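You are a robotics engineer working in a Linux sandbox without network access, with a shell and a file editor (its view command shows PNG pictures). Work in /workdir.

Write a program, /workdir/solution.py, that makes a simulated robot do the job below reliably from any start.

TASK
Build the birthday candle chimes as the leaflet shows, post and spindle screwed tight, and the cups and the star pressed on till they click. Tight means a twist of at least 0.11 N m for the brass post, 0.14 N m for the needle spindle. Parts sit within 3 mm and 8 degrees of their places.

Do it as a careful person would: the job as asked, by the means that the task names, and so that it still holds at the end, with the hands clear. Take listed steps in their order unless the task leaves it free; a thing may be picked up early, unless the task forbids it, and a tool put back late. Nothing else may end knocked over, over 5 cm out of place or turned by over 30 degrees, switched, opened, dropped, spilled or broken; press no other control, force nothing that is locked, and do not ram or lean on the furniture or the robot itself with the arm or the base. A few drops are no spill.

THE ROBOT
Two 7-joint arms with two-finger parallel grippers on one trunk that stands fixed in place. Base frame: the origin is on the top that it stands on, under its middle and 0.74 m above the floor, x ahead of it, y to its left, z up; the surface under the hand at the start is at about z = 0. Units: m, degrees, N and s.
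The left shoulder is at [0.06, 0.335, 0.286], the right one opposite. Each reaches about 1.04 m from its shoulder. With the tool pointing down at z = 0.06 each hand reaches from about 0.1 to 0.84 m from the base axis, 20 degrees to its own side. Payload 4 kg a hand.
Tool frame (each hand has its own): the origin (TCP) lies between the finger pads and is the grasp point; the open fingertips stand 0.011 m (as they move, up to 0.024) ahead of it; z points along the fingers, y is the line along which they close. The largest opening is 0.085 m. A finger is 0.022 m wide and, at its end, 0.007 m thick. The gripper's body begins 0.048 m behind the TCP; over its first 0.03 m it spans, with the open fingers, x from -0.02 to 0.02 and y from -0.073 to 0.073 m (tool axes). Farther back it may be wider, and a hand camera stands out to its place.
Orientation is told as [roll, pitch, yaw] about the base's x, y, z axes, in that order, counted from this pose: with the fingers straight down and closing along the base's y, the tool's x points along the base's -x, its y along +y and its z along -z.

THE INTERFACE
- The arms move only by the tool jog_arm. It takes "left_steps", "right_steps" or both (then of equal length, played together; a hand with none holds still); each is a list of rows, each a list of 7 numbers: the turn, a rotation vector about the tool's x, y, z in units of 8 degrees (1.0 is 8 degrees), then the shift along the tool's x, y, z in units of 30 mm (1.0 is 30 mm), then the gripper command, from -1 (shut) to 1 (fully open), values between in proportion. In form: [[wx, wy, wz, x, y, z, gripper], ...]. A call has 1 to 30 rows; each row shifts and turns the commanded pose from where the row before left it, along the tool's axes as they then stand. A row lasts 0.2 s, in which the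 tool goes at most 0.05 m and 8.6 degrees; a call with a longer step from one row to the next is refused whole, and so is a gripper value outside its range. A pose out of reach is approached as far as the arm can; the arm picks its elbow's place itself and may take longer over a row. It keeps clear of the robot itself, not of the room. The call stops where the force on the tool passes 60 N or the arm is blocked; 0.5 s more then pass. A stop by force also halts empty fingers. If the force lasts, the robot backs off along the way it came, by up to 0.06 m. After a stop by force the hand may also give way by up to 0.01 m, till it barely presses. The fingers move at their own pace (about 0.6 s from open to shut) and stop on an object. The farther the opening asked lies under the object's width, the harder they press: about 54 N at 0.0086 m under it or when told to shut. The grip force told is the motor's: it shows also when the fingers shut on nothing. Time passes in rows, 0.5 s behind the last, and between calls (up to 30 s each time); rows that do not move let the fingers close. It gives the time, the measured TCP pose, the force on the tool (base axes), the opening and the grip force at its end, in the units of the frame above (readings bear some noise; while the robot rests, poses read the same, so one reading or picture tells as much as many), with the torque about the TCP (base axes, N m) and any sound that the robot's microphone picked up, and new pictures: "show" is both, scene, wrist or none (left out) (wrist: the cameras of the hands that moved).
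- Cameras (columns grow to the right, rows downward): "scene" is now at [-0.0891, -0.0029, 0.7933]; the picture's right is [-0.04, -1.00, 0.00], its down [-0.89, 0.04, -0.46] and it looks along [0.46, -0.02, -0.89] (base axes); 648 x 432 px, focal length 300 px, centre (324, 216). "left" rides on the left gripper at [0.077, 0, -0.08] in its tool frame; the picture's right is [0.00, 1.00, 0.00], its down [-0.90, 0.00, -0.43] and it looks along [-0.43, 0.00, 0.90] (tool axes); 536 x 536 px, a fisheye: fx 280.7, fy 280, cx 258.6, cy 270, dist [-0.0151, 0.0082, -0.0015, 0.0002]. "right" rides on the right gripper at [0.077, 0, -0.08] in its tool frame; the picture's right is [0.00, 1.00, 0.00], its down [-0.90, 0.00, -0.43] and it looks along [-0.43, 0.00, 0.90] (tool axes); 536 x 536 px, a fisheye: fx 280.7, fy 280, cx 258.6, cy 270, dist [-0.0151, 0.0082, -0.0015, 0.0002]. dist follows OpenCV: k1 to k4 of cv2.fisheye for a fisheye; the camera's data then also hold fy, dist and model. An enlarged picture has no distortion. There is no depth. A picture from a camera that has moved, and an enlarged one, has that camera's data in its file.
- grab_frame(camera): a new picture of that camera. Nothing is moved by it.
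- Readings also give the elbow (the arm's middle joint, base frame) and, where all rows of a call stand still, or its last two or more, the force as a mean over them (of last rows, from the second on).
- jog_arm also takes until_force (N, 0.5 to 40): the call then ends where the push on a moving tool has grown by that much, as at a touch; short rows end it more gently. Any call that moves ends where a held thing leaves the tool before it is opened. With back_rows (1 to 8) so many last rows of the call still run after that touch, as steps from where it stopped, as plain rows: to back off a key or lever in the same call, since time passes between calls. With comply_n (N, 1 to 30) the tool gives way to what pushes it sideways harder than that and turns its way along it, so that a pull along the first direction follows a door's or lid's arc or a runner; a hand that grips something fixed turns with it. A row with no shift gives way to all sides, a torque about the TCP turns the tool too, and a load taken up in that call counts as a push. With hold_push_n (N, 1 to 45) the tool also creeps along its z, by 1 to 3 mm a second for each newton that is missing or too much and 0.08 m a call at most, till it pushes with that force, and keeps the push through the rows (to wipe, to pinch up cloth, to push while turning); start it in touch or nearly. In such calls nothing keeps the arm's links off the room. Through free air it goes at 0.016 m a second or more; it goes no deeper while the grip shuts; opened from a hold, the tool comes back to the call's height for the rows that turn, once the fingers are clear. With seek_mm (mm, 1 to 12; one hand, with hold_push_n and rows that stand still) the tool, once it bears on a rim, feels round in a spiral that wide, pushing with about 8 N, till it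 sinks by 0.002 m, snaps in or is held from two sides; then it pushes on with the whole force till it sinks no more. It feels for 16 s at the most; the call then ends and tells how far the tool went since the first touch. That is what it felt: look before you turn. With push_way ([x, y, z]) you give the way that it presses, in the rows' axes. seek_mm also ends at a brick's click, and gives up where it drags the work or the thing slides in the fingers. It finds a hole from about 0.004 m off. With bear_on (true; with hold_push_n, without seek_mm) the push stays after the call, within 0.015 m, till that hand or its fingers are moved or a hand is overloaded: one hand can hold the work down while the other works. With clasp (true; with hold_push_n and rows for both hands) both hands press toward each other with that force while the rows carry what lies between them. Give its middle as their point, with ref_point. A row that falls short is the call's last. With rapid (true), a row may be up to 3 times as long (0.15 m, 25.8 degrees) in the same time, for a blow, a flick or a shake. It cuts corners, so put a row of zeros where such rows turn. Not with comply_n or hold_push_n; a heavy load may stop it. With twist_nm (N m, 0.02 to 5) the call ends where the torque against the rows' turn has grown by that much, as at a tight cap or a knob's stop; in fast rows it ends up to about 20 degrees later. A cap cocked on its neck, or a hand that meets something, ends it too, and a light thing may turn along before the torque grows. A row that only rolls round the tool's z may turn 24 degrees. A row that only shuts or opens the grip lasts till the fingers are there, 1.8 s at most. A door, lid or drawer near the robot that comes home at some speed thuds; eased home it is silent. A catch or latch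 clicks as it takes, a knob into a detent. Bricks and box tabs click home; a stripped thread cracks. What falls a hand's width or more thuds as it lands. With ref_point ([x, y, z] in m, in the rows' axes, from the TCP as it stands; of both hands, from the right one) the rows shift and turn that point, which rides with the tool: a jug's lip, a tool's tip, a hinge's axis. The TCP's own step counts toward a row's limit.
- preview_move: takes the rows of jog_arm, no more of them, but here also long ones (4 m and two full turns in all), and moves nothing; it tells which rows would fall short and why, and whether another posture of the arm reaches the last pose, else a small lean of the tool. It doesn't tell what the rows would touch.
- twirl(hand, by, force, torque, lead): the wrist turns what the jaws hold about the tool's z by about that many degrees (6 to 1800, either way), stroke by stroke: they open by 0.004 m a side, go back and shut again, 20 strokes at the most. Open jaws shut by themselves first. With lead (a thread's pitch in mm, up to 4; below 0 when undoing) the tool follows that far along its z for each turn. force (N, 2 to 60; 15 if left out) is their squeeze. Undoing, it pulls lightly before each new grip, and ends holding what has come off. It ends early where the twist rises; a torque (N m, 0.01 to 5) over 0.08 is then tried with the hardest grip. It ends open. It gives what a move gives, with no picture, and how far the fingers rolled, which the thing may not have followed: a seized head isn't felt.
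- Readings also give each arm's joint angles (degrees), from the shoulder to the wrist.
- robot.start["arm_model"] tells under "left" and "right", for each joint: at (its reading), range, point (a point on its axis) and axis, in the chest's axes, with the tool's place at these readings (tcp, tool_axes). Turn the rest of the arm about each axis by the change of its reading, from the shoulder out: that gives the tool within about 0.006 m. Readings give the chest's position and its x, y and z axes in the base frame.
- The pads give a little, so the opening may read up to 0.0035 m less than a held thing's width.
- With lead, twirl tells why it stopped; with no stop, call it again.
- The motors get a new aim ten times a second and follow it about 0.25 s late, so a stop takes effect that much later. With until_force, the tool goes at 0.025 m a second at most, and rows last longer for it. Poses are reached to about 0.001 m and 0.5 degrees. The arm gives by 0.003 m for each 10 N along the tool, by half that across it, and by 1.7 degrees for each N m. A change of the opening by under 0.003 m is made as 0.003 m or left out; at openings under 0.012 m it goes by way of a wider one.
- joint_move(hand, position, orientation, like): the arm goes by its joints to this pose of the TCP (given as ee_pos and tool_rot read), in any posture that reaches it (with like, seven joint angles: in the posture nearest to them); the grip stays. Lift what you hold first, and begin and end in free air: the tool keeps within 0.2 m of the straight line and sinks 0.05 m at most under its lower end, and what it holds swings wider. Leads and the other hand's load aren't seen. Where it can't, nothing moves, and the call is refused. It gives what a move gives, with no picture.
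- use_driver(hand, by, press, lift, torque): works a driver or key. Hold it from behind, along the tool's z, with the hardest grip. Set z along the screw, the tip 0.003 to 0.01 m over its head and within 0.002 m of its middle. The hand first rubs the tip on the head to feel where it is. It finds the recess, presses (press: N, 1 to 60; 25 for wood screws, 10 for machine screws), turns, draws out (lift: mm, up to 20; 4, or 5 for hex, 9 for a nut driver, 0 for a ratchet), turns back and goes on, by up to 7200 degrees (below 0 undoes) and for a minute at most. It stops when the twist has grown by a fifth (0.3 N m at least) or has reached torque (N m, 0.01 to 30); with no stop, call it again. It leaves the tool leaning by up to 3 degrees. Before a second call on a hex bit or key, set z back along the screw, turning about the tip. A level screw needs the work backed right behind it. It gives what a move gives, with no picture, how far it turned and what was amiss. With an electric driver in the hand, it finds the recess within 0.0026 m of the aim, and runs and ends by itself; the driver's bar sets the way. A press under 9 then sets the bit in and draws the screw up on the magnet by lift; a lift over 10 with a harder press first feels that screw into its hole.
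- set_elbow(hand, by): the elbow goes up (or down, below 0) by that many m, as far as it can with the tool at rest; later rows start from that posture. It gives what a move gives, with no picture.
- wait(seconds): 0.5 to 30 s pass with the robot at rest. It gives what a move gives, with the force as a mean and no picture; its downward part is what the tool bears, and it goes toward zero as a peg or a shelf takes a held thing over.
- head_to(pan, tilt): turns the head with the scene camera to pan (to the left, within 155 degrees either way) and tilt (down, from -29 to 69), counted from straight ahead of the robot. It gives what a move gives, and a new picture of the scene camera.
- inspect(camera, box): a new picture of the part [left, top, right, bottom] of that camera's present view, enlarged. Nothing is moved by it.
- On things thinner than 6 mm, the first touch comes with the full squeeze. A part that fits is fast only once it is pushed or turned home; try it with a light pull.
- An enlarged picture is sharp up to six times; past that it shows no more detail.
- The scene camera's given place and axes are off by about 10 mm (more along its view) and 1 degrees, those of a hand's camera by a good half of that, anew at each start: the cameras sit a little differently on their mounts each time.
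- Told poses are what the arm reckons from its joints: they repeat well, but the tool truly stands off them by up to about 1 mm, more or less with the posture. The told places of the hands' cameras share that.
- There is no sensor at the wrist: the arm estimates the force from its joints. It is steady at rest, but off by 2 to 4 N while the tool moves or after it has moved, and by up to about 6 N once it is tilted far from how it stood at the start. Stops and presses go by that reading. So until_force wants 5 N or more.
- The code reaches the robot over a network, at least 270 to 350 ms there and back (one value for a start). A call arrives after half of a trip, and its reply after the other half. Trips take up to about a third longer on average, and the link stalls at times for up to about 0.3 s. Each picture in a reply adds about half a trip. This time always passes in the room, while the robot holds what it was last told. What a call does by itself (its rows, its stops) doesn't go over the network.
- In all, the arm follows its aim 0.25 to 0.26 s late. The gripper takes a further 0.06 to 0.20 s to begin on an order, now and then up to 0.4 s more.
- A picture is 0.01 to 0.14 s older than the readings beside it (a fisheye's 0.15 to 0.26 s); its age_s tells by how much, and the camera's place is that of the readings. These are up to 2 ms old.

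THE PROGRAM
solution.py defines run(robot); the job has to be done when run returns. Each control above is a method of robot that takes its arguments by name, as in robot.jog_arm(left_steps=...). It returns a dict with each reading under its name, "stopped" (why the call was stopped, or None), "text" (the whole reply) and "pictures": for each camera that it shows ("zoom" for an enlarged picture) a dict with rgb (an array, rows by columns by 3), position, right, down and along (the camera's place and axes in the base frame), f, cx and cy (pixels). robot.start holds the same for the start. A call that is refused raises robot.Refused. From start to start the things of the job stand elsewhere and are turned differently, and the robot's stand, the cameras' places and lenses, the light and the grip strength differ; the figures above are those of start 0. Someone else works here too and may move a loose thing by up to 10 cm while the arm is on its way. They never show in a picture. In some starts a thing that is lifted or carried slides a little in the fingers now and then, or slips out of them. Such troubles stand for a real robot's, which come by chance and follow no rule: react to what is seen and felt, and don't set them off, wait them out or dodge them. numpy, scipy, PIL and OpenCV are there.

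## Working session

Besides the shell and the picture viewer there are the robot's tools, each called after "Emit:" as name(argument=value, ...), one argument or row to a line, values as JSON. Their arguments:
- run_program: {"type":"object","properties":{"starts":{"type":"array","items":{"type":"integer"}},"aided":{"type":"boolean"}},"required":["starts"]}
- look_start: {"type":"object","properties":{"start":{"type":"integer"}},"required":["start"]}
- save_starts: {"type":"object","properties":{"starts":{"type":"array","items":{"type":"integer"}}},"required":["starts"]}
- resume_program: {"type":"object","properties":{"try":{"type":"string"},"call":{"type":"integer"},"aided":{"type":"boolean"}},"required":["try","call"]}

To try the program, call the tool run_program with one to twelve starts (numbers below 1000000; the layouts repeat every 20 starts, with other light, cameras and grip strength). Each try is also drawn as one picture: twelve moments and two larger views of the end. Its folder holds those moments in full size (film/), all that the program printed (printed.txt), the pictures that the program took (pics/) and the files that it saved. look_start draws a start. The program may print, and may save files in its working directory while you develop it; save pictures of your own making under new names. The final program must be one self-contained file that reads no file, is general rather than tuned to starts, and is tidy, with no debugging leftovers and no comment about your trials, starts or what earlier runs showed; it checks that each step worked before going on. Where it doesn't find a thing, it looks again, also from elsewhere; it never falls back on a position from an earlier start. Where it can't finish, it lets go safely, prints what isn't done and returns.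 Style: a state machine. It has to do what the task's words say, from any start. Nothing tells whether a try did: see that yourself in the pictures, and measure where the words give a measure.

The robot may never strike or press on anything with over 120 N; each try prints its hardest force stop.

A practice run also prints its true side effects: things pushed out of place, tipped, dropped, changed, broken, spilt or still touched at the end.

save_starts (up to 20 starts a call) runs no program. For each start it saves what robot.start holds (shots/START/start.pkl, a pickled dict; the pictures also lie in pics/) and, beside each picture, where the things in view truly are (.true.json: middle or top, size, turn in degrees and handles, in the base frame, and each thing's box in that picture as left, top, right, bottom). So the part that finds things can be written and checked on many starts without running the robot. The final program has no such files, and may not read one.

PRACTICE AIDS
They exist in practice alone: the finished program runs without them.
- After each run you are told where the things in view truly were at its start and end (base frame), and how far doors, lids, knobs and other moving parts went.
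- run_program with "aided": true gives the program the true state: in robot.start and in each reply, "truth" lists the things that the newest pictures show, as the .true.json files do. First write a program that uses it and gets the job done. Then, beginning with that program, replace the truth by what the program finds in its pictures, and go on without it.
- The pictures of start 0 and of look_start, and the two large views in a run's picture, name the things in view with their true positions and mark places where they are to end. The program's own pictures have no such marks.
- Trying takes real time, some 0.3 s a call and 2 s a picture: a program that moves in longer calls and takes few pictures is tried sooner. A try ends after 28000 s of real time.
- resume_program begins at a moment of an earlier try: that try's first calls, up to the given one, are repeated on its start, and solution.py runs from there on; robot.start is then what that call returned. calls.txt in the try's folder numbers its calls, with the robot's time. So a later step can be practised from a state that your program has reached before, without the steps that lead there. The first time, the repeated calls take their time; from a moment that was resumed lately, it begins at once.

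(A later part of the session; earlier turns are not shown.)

```bash
cd /workdir; ls; wc -l dev/src/*; cat dev/src/a_head.py dev/src/b_shapes.py dev/src/c_parts.py
```

```text
dev
layouts.txt
pics
runs
shots
solution.py
start0
  100 dev/src/a_head.py
  150 dev/src/b_shapes.py
  148 dev/src/c_parts.py
   70 dev/src/d_vision.py
  110 dev/src/e_fit.py
  190 dev/src/f_search.py
  366 dev/src/g_hand.py
  236 dev/src/h_plan.py
  558 dev/src/i_job.py
 1928 total
"""Builds the birthday candle chimes.

The hand cameras find each part by matching its outline. A planner picks a grasp that is clear of
the surroundings both where the part lies and where it goes. A state machine works through the
leaflet's steps and checks each of them before it goes on.

Poses are 4 x 4 matrices in the base frame, in metres. Shapes are written in millimetres, with z
up from the part's foot.
"""
import contextlib
import copy
import functools
import itertools
import math
import re
from collections import namedtuple
from dataclasses import dataclass, field
from enum import Enum

import cv2
import numpy as np
from numpy.linalg import inv, norm
from scipy.optimize import least_squares
from scipy.spatial.transform import Rotation

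MM = 0.001
X, Y, Z = np.eye(3)
HERE = np.eye(4)
DOWN = np.diag([-1.0, 1, -1, 1])


# Poses

def rot(axes, degrees):
    return Rotation.from_euler(axes, degrees, degrees=True).as_matrix()


def frame(place=(0, 0, 0), turn=HERE[:3, :3]):
    pose = np.eye(4)
    pose[:3, :3], pose[:3, 3] = turn, place
    return pose


def turned(axes, degrees):
    return frame(turn=rot(axes, degrees))


def apply(pose, points):
    return np.asarray(points) @ pose[:3, :3].T + pose[:3, 3]


def unit(vectors):
    return vectors / (norm(vectors, axis=-1, keepdims=True) + 1e-12)


def raised(pose, height):
    return frame(height * Z) @ pose


def nudge(pose, twist):
    """The pose shifted and turned about its own origin, along the axes it is given in."""
    return frame(pose[:3, 3] + twist[:3], Rotation.from_rotvec(twist[3:]).as_matrix() @ pose[:3, :3])


def between(a, b):
    """The twist that nudges pose a into pose b."""
    return np.r_[b[:3, 3] - a[:3, 3], Rotation.from_matrix(b[:3, :3] @ a[:3, :3].T).as_rotvec()]


def wrap(degrees, period=360):
    return (degrees + period / 2) % period - period / 2


def heading(vector):
    return np.degrees(np.arctan2(vector[1], vector[0]))


def angle(a, b):
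    return np.degrees(np.arctan2(norm(np.cross(a, b), axis=-1), (a * b).sum(-1)))


def swing(a, b):
    """The least turn, as a rotation vector, that takes direction a to direction b."""
    return unit(np.cross(a, b)) * np.radians(angle(a, b))


def tipped(pose, a, b):
    """The pose with the least turn about its origin that takes direction a to direction b."""
    return nudge(pose, np.r_[0, 0, 0, swing(a, b)])


def apart(a, b):
    """How many mm and degrees two poses differ by."""
    twist = between(a, b)
    return norm(twist[:3]) / MM, np.degrees(norm(twist[3:]))


def ring(radius, degrees):
    turn = np.radians(degrees)
    return np.c_[radius * np.cos(turn), radius * np.sin(turn)]


# Shapes

def along_lines(starts, ends, gap):
    """Points about a gap apart on the lines, and the direction of the line at each."""
    counts = np.ceil(norm(ends - starts, axis=1) / gap).astype(int)
    line = np.repeat(np.arange(len(counts)), counts)
    share = (np.arange(len(line)) - (np.cumsum(counts) - counts)[line] + 0.5) / counts[line]
    spans = (ends - starts)[line]
    return starts[line] + share[:, None] * spans, unit(spans)


def on_circles(radii, heights, gap):
    """Points about a gap apart on circles about z, their outward directions and their circles."""
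    counts = np.where(radii > 0, np.clip(2 * np.pi * radii / gap, 8, 240), 0).astype(int)
    circle = np.repeat(np.arange(len(counts)), counts)
    turn = 2 * np.pi * (np.arange(len(circle)) - (np.cumsum(counts) - counts)[circle]) / counts[circle]
    outward = np.c_[np.cos(turn), np.sin(turn), 0 * turn]
    return outward * radii[circle, None] + heights[circle, None] * Z, outward, circle


def through_box(points, eye, low, high):
    """Where the sight lines from the points to the eye enter and leave a box, and their directions."""
    ways = unit(eye - points) + 1e-12
    a, b = (low - points) / ways, (high - points) / ways
    near = np.maximum(np.minimum(a, b).max(-1), 0.4 * MM)
    far = np.minimum(np.maximum(a, b).min(-1), norm(eye - points, axis=-1))
    return near, far, ways


class Solid:
    """A body made from a flat outline. It lies between the corners low and high of its own frame."""
    CELL = 0.2 * MM

    def __init__(self, outline, pose, low, high):
        self.pose, self.back, self.low, self.high = pose, inv(pose), low, high
        self.corner = outline.min(0) - 4 * self.CELL
        cells = (outline - self.corner) / self.CELL
        mask = np.zeros((cells.max(0)[::-1] + 5).astype(int), np.uint8)
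        cv2.fillPoly(mask, [np.round(cells * 16).astype(np.int32)], 1, shift=4)
        self.mask = cv2.erode(mask, np.ones((3, 3), np.uint8)) > 0

    def in_outline(self, a, b):
        column = np.clip((a - self.corner[0]) / self.CELL + 0.5, 0, self.mask.shape[1] - 1)
        row = np.clip((b - self.corner[1]) / self.CELL + 0.5, 0, self.mask.shape[0] - 1)
        return self.mask[row.astype(int), column.astype(int)]

    def hides(self, points, eye):
        points = apply(self.back, points)
        near, far, ways = through_box(points, apply(self.back, eye), self.low, self.high)
        hit = far > near
        if hit.any():
            near, depth = near[hit, None], (far - near)[hit, None]
            steps = near + depth * np.linspace(0.01, 0.99, int(np.clip(depth.max() / MM, 3, 40)))
            hit[hit] = self.inside(points[hit, None] + steps[..., None] * ways[hit, None]).any(1)
        return hit


class Lathe(Solid):
    """A turned body. Its profile of (radius, height) runs out along the foot, up, and in again."""

    def __init__(self, profile, pose=HERE):
        self.profile = np.array(profile) * MM
        (_, bottom), (radius, top) = self.profile.min(0), self.profile.max(0)
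        outline = np.vstack([self.profile, self.profile[::-1] * [-1, 1]])
        super().__init__(outline, pose, np.array([-radius, -radius, bottom]), np.array([radius, radius, top]))
        self.normals = unit(np.diff(self.profile, axis=0))[:, ::-1] * [1, -1]
        self.sharp = (self.normals[1:] * self.normals[:-1]).sum(1) < np.cos(np.radians(33))

    def inside(self, points):
        return self.in_outline(np.hypot(points[..., 0], points[..., 1]), points[..., 2])

    def edges(self, eye, gap):
        points, outward, circle = on_circles(*self.profile[1:-1].T, gap)
        sight = np.c_[((eye - points) * outward).sum(1), eye[2] - points[:, 2]]
        before, after = ((sight * self.normals[circle + k]).sum(1) > 0 for k in (0, 1))
        shown = np.where(self.sharp[circle], before | after, before != after)
        level = (self.profile[:-1] * self.normals).sum(1) - self.normals[:, 1] * eye[2]
        cosine = level / (self.normals[:, 0] * np.hypot(eye[0], eye[1]) + 1e-12)
        sides = np.tile(np.flatnonzero(np.abs(cosine) < 1), 2)
        turn = heading(eye) + np.degrees(np.arccos(cosine[sides])) * np.repeat([-1, 1], len(sides) // 2)
        ends = (np.c_[ring(self.profile[k, 0], turn), self.profile[k, 1]] for k in (sides, sides + 1))
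        flanks, ways = along_lines(*ends, gap)
        return np.vstack([points[shown], flanks]), np.vstack([np.cross(Z, outward[shown]), ways])

    def surface(self, gap):
        section = np.vstack([self.profile, along_lines(self.profile[:-1], self.profile[1:], gap)[0]])
        return on_circles(*section.T, gap)[0]


class Prism(Solid):
    """A plate with an outline of (x, y) between two heights."""

    def __init__(self, outline, bottom, top, pose=HERE):
        outline = np.array(outline) * MM
        super().__init__(outline, pose, np.r_[outline.min(0), bottom * MM], np.r_[outline.max(0), top * MM])
        lower, upper = (np.c_[outline, np.full(len(outline), z * MM)] for z in (bottom, top))
        lines = [(upper, np.roll(upper, 1, 0))]
        if top - bottom > 1:
            lines += [(lower, np.roll(lower, 1, 0)), (lower, upper)]
        self.starts, self.ends = map(np.vstack, zip(*lines))

    def inside(self, points):
        return self.in_outline(points[..., 0], points[..., 1]) & (
            np.abs(2 * points[..., 2] - self.low[2] - self.high[2]) < self.high[2] - self.low[2] - self.CELL)

    def edges(self, eye, gap):
        return along_lines(self.starts, self.ends, gap)

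    def surface(self, gap):
        x, y = np.mgrid[self.low[0] + gap / 2:self.high[0]:gap, self.low[1] + gap / 2:self.high[1]:gap]
        x, y = x[self.in_outline(x, y)], y[self.in_outline(x, y)]
        faces = [np.c_[x, y, np.full(len(x), z)] for z in (self.low[2], self.high[2])]
        return np.vstack([self.starts, self.edges(None, gap)[0], *faces])


class Shape:
    """Solids that belong together."""

    def __init__(self, *solids):
        self.solids = solids
        self.points = np.vstack([apply(solid.pose, solid.surface(4 * MM)) for solid in solids])
        self.middle = (self.points.min(0) + self.points.max(0)) / 2
        self.radius = norm(self.points - self.middle, axis=1).max()

    def hides(self, points, eye):
        hidden = np.zeros(len(points), bool)
        if (norm(np.cross(unit(points - eye), self.middle - eye), axis=1) < self.radius).any():
            for solid in self.solids:
                hidden[~hidden] = solid.hides(points[~hidden], eye)
        return hidden

    def edges(self, eye, gap):
        """Points on the outlines and creases that the eye sees, and the edge's direction at each."""
        found = []
        for solid in self.solids:
            points, ways = solid.edges(apply(solid.back, eye), gap)
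            found.append((apply(solid.pose, points), ways @ solid.pose[:3, :3].T))
        points, ways = map(np.vstack, zip(*found))
        seen = ~self.hides(points, eye)
        return points[seen], ways[seen]


def oblong(length, width):
    return np.array([(-1, -1), (1, -1), (1, 1), (-1, 1)]) * (length / 2, width / 2)


def at(x, y, z=0):
    return frame(np.array([x, y, z]) * MM)


# The parts

Grip = namedtuple("Grip", "low high width squeeze turns", defaults=[range(0, 360, 15)])
Grip.__doc__ = """The stretch of a part's axis that the pads close on, its width there and how much less to open,
in mm, and the turns about the axis at which the fingers may close."""


@dataclass(eq=False)
class Kind:
    name: str
    shape: Shape
    count: int = 1
    tints: tuple = ()
    usual: tuple = ((0, 0),)  # roll and pitch of the ways it lies in the kit
    rests: tuple = ((0, 0),)  # roll and pitch of the ways it can lie on a flat top
    holder: float = 0  # the height at which it stands in its holder, in mm
    period: float = 0  # the turn about z after which it looks the same; 0 for a turned part
    grip: Grip = None


BRASS, COPPER, RED, WHITE, BLUE = range(5)
HOLES = [at(*place) for place in ring(60, [45, 135, 225, 315])]
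PINS = [at(44, 0), at(-44, 0)]
VANE = [(7, -2.1), (58.3, -17.2), (64.4, 0), (58.3, 17.2), (7, 2.1)]
STRIKER = [(0, 0), (1.3, 0.3), (2.2, 1.3), (2.5, 2.5), (2.2, 3.7), (1.3, 4.7), (0, 5)]

BASE = Kind("base", Shape(
    Lathe([(0, 0), (85, 0), (85, 20.5), (84.6, 21.6), (83.5, 22), (0, 22)]),
    Lathe([(0, 22), (14, 22), (14, 26), (3, 26), (3, 37), (2, 38), (0, 38)]),
    *(Lathe([(0, 21.9), (6, 22), (0, 22.1)], hole) for hole in HOLES)),
    tints=(BLUE,), period=90)
POST = Kind("post", Shape(
    Lathe([(0, 0), (11, 0), (11, 18), (6.5, 18), (6.5, 67), (11, 67), (11, 80), (3, 80), (3, 96), (2, 97), (0, 97)])),
    tints=(BRASS,), rests=((0, 0), (0, 90)), holder=12, grip=Grip(67, 80, 22, 6))
CUP = Kind("cup", Shape(
    Lathe([(0, 0), (3.7, 0), (5, 1.3), (5, 12), (18, 12), (18, 13.5), (10, 13.5), (10, 33), (8.3, 33), (7, 31.7),
           (7, 14), (0, 14)])),
    count=4, tints=(BRASS,), usual=((0, 0), (0, 41)), rests=((0, 0), (0, 41), (0, 112), (0, 180)),
    grip=Grip(14, 33, 20, 6))
CANDLE = Kind("candle", Shape(
    Lathe([(0, 0), (6.5, 0), (6.5, 74), (1.2, 82.7), (0, 83)])),
    count=4, tints=(RED,), rests=((0, 0), (0, 90)), holder=6, grip=Grip(48, 74, 13, 3))
BRACKET = Kind("bracket", Shape(
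    Prism(oblong(103.5, 13.5), 0.5, 4.5),
    Lathe([(0, 1), (4.1, 1), (4.1, 0), (11, 0), (11, 8), (4.1, 8), (4.1, 1.1), (0, 1.1)]),
    *(Lathe([(0, 4.5), (6, 4.5), (6, 8), (2, 8), (2, 33.5), (0, 33.5)], pin) for pin in PINS)),
    tints=(WHITE,), rests=((0, 0), (110, 0)), holder=22, period=180, grip=Grip(0, 8, 22, 6, (0, 180)))
SPINDLE = Kind("spindle", Shape(
    Lathe([(0, 0), (11, 0), (11, 18.3), (2.8, 18.3), (2.8, 84), (0.5, 88), (0, 88)])),
    tints=(BRASS, WHITE), usual=((0, 97),), rests=((0, 0), (0, 97)), grip=Grip(0, 18.3, 22, 7))
BELL = Kind("bell", Shape(
    Lathe([(0, 0), (18, 0), (18, 8), (16.6, 12.6), (12, 17), (3, 19.5), (2.7, 18.3), (2.7, 5), (0, 5)])),
    count=2, tints=(COPPER,), usual=((0, 0), (0, 24)), rests=((0, 0), (0, 165)), grip=Grip(0, 8, 36, 3.5))
WHEEL = Kind("wheel", Shape(
    Lathe([(0, 52), (8, 52), (8, 86.5), (2.5, 86.5), (2.5, 94), (0, 94)]),
    *(Prism(VANE, -0.3, 0.3, at(0, 0, 61.5) @ turned("xz", [25, turn])) for turn in range(0, 360, 45)),
    *(Lathe(STRIKER, at(*place)) for place in ring(63, [45, 135, 225, 315]))),
    tints=(BRASS,), rests=((0, 0), (0, 155)), holder=18, period=90, grip=Grip(70, 86, 16, 6))
STAR = Kind("star", Shape(
    Prism(ring(np.tile([20, 9], 5), range(90, 450, 36)) + (0, 27.8), -2.8, 2.8, turned("x", 90)),
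    Lathe([(0, 9), (2.6, 9), (2.6, 0), (7, 0), (7, 14), (4, 20), (0, 20)])),
    tints=(BRASS,), usual=((97, 0), (97, 25), (97, -25)), rests=((0, 0), (97, 0)), period=180,
    grip=Grip(10.5, 12.7, 23.6, 4.6, (90, 270)))

# The board's origin is under the bracket, the rack's in the middle of the row of candles.
BOARD = Kind("board", Shape(
    Prism(oblong(270, 225), 0, 12, at(65, 77.5)),
    *(Prism(oblong(8, 40), 12, 22, at(x, 0)) for x in (-37, 37)),
    *(Lathe([(0, 12), (2.5, 12), (2.5, top), (0, top)], at(x, y))
      for x, y, top in [(-45, 155, 22), (20, 75, 20), (100, 0, 26), (165, 0, 26), (120, 115, 92)])),
    period=360)
RACK = Kind("rack", Shape(
    Prism(oblong(240, 150), 0, 22, at(0, -40)),
    *(Lathe([(0, 21.9), (5.7, 22), (0, 22.1)], at(x, -80)) for x in (-90, -30, 30, 90))),
    period=360)
SLABS = BASE, BOARD, RACK


@dataclass(eq=False)
class Step:
    """A step of the leaflet. Heights are in mm above the part's final place."""
    kind: Kind
    carrier: Kind
    places: list
    entry: float  # where the part first meets its carrier
    loose: float = 0  # where it sits till it is pressed or screwed home
    hold: Grip = None  # how it is held from above for that
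    twist: float = 0  # the least twist of a tight thread, in N m


STEPS = [
    Step(POST, BASE, [at(0, 0, 26)], 12, 3, Grip(67, 80, 22, 3), 0.11),
    Step(CUP, BASE, [hole @ at(0, 0, 13) for hole in HOLES], 9, 1, Grip(14.5, 33, 20, 10)),
    Step(CANDLE, CUP, [at(0, 0, 14)], 19),
    Step(BRACKET, POST, [at(0, 0, 80)], 17),
    Step(SPINDLE, POST, [at(0, 0, 88)], 9, 6, Grip(36, 70, 5.8, 5.8), 0.14),
    Step(BELL, BRACKET, [pin @ at(0, 0, 8) for pin in PINS], 26),
    Step(WHEEL, SPINDLE, [at(0, 0, 14)], 22),
    Step(STAR, WHEEL, [at(0, 0, 86)], 8, 1, Grip(21.5, 45, 5.6, 5.6, (0, 180))),
]


class Seat(namedtuple("Seat", "step carrier number")):
    @property
    def pose(self):
        return self.carrier.pose @ self.step.places[self.number]


@dataclass(eq=False)
class Thing:
    kind: Kind
    pose: np.ndarray
    seat: Seat = None
    fast: bool = False
    moves: int = 0  # how often it was laid elsewhere
    failures: list = field(default_factory=list)  # the grasps that went wrong

    @property
    def middle(self):
        return apply(self.pose, self.kind.shape.middle)

    @property
    def points(self):
        return apply(self.pose, self.kind.shape.points)


def joined(things):
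    """The things as one shape, in the frame of the first."""
    solids = []
    for thing in things:
        for solid in map(copy.copy, thing.kind.shape.solids):
            solid.pose = inv(things[0].pose) @ thing.pose @ solid.pose
            solid.back = inv(solid.pose)
            solids.append(solid)
    return Shape(*solids)


def ground(things, points):
    """The height of the table, or of the slab that lies on it, under each point."""
    heights = np.zeros(points.shape[:-1])
    for thing in things:
        if thing.kind in SLABS:
            slab = thing.kind.shape.solids[0]
            local = apply(inv(thing.pose @ slab.pose), points) * [1.03, 1.03, 0] + slab.high[2] / 2 * Z
            heights = np.maximum(heights, slab.inside(local) * slab.high[2])
    return heights
```

```bash
cd /workdir; cat dev/src/d_vision.py dev/src/e_fit.py
```

```text
# Seeing

def hidden(points, eye, bodies):
    """Which of the points the bodies, each a shape and its pose, hide from the eye."""
    behind = np.zeros(len(points), bool)
    for shape, pose in bodies:
        back = inv(pose)
        behind[~behind] = shape.hides(apply(back, points[~behind]), apply(back, eye))
    return behind


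class View:
    """A pinhole picture and the pose of its camera: x right, y down, z along the view."""

    def __init__(self, rgb, pose, focal, centre, hiders=()):
        self.rgb, self.focal, self.centre, self.hiders = rgb, focal, np.array(centre), hiders
        self.pose, self.back, self.eye = pose, inv(pose), pose[:3, 3]
        self.size = np.array(rgb.shape[1::-1])
        self.gradients = {}

    def project(self, points):
        local = apply(self.back, points)
        return local[..., :2] / np.maximum(local[..., 2:], MM) * self.focal + self.centre

    def on_level(self, pixels, height):
        """The points at that height which the pixels show."""
        rays = np.c_[(pixels - self.centre) / self.focal, np.ones(len(pixels))] @ self.pose[:3, :3].T
        return self.eye + rays * (height - self.eye[2]) / rays[:, 2:]

    def frames(self, points):
        pixels = self.project(points)
        return ((pixels > 3) & (pixels < self.size - 4)).all(-1)

    def sees(self, points, things):
        seen = self.frames(points)
        seen[seen] = ~hidden(points[seen], self.eye, [*self.hiders, *((thing.kind.shape, thing.pose) for thing in things)])
        return seen

    def gradient(self, blur):
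        if blur not in self.gradients:
            lab = cv2.GaussianBlur(cv2.cvtColor(self.rgb.astype(np.float32) / 255, cv2.COLOR_RGB2Lab), (0, 0), blur)
            across, down = (cv2.Scharr(lab, -1, k, 1 - k, scale=blur / 32) for k in (1, 0))
            pairs = (across, across), (across, down), (down, down)
            self.gradients[blur] = np.dstack([np.einsum("ijk,ijk->ij", a, b) for a, b in pairs])
        return self.gradients[blur]


def edge_strength(tensor, nx, ny):
    """How much more the colour changes along the normal than across it."""
    xx, xy, yy = tensor[..., 0], tensor[..., 1], tensor[..., 2]
    along = np.maximum(xx * (nx * nx) + xy * (2 * nx * ny) + yy * (ny * ny), 0)
    return np.maximum(np.sqrt(along) - np.sqrt(np.maximum(xx + yy - along, 0)), 0)


def from_above(views, low, high, pixel):
    """Pictures from one eye, joined into the straight-down view of the table between two corners."""
    eye = views[0].eye
    size = np.ceil((np.array(high) - low)[::-1] / pixel).astype(int)
    pose = frame(eye, np.c_[-Y, -X, -Z])
    joined = View(np.zeros((*size[::-1], 3), np.uint8), pose, eye[2] / pixel, (high - eye[:2])[::-1] / pixel)
    corners = np.array([(0, 0), (1, 0), (1, 1), (0, 1)], np.float32) * size.astype(np.float32)
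    for view in sorted(views, key=lambda v: v.focal):
        warp = cv2.getPerspectiveTransform(view.project(joined.on_level(corners, 0)).astype(np.float32), corners)
        shrink = view.focal / joined.focal
        source = cv2.GaussianBlur(view.rgb, (0, 0), 0.35 * shrink) if shrink > 1.3 else view.rgb
        covered = cv2.warpPerspective(np.full(view.size[::-1], 255, np.uint8), warp, size) == 255
        joined.rgb[covered] = cv2.warpPerspective(source, warp, size)[covered]
    return joined


Fit = namedtuple("Fit", "pose information score")
FINE = 0.8 * MM


def known_to(shift, turn, axes=HERE, lever=(0, 0, 0)):
    """The information matrix of a pose known to so many mm and degrees, at a lever from its origin."""
    change = np.eye(6)
    change[:3, 3:] = np.cross(np.eye(3), lever).T
    change = np.kron(np.eye(2), axes[:3, :3].T) @ change
    return change.T / np.r_[np.ones(3) * shift * MM, np.ones(3) * np.radians(turn)] ** 2 @ change


def loosened(information, shift, turn):
    return inv(inv(information) + inv(known_to(shift, turn)))


def find_edges(shape, pose, view, others, reach):
    """Looks for the picture's edges across those of the shape.

    Gives the edge points, how each moves in the picture, how far off the clearest edges lie there
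    and how clear they are. Lengths in the picture are counted in units of the reach.
    """
    pixel = norm(apply(pose, shape.middle) - view.eye) / view.focal
    reach = max(reach / pixel, 3)
    points, ways = shape.edges(apply(inv(pose), view.eye), max(shape.radius / 20, 3 * pixel))
    points, ways = apply(pose, points), ways @ pose[:3, :3].T
    seen = view.sees(points, others) & (norm(np.cross(ways, unit(points - view.eye)), axis=1) > 0.25)
    points, ways = points[seen], ways[seen]
    if not len(points):
        return points, ways, np.zeros((0, 4)), np.zeros((0, 4))
    pixels, local = view.project(points), apply(view.back, points)
    normals = unit(view.project(points + 0.1 * MM * ways) - pixels)[:, ::-1] * [1, -1]
    steps = np.linspace(-1, 1, int(np.clip(3 * reach, 13, 61)))
    probes = (pixels[:, None] + reach * steps[:, None] * normals[:, None]).astype(np.float32)
    tensor = cv2.remap(view.gradient(1.2 if reach < 25 else 2.4), probes, None, cv2.INTER_LINEAR)
    strength = edge_strength(tensor, normals[:, :1], normals[:, 1:])
    left, middle, right = strength[:, :-2], strength[:, 1:-1], strength[:, 2:]
    crests = middle * ((middle >= left) & (middle > right))
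    best = np.arange(len(points))[:, None], np.argsort(-crests)[:, :4]
    share = (left - right)[best] / np.minimum((left - 2 * middle + right)[best], -1e-6) / 2
    offsets = steps[1 + best[1]] + np.clip(share, -0.5, 0.5) * (steps[1] - steps[0])
    slopes = np.c_[normals, -(normals * local[:, :2]).sum(1) / local[:, 2]] * view.focal / local[:, 2:] / reach
    return points, slopes @ view.pose[:3, :3].T, offsets, crests[best] ** 2 / (crests[best] ** 2 + 0.5)


def fit(shape, expected, prior, views, others=(), reach=4 * MM):
    """The pose near the expected one at which the shape's edges lie on those of the pictures.

    Each round follows many starts at once, since like edges lie side by side. The shape's size is
    free by a little, so that it is not trusted too far as a sign of distance. The score is the
    share of the edges that were found.
    """
    pose, chance, votes = expected, np.random.default_rng(0), 60
    weights = np.diag([0] * 6 + [0.005 ** -2])
    weights[:6, :6] = prior
    for width in [reach, *np.geomspace(reach, FINE, 1 + math.ceil(math.log2(reach / FINE)))]:
        edges = [find_edges(shape, pose, view, others, width) for view in views]
        points, slopes, offsets, clear = map(np.concatenate, zip(*edges))
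        if len(points) < 12:
            return Fit(expected, prior, 0)
        growth = (slopes * (points - apply(pose, shape.middle))).sum(1)
        jacobian = np.c_[slopes, np.cross(points - pose[:3, 3], slopes), growth]
        drift = np.r_[between(expected, pose), 0]
        scatter = np.linalg.cholesky(inv(weights + 25 * jacobian.T @ jacobian / len(points)))
        steps = chance.normal(size=(40, 7)) @ scatter.T * np.linspace(0, 1.5, 40)[:, None]
        for tolerance in np.geomspace(0.35, max(0.08, 0.3 * FINE / width), 7):
            misfit = offsets - (steps @ jacobian.T)[..., None]
            match = clear * np.exp(-0.5 * (misfit / tolerance) ** 2)
            weighted = jacobian.T * match.max(2)[:, None] * votes / len(points) / tolerance ** 2
            normal = weighted @ jacobian + weights
            targets = offsets[np.arange(len(points)), match.argmax(2)]
            steps = np.linalg.solve(normal, weighted @ targets[..., None] - (weights @ drift)[:, None])[..., 0]
        scores = match.max(2).mean(1)
        best = np.argmax(votes * scores - ((steps + drift) @ weights * (steps + drift)).sum(1) / 2)
        pose = nudge(pose, steps[best, :6])
    return Fit(pose, inv(inv(normal[best])[:6, :6]), scores[best])


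def camera_error(views, fits):
    """How a hand camera sits off its told pose, and the pose of the flat-lying thing it saw."""
    scales = [np.linalg.cholesky(loosened(found.information, 0.4, 0.06)).T for found in fits]

    def poses(guess):
        return nudge(HERE, guess[:6]), frame([*guess[6:8], 0], rot("z", guess[8]))

    def misfit(guess):
        error, pose = poses(guess)
        seen = [view.pose @ inv(error) @ view.back @ pose for view in views]
        return np.r_[guess[:3] / 0.01, guess[3:6] / 0.02,
                     np.ravel([scale @ between(f.pose, s) for scale, f, s in zip(scales, fits, seen)])]

    first = fits[0].pose
    guess = np.r_[np.zeros(6), first[:2, 3], heading(first[:, 0])]
    return poses(least_squares(misfit, guess, x_scale=[MM] * 8 + [0.1], loss="soft_l1").x)


def calibration(views, base):
    """A camera's error and the base's pose from views of the base, and how well each view then shows it there."""
    error = HERE

    def fits(prior, reach):
        return [fit(BASE.shape, base, prior, [view], reach=reach * MM) for view in views]

    for prior, reach in (known_to(10, 1), 16), (known_to(5, 1), 3):
        more, base = camera_error(views, fits(prior, reach))
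        views = [View(view.rgb, view.pose @ more, view.focal, view.centre, view.hiders) for view in views]
        error = error @ more
    return error, base, [found.score for found in fits(known_to(0.3, 0.2), 1)]
```

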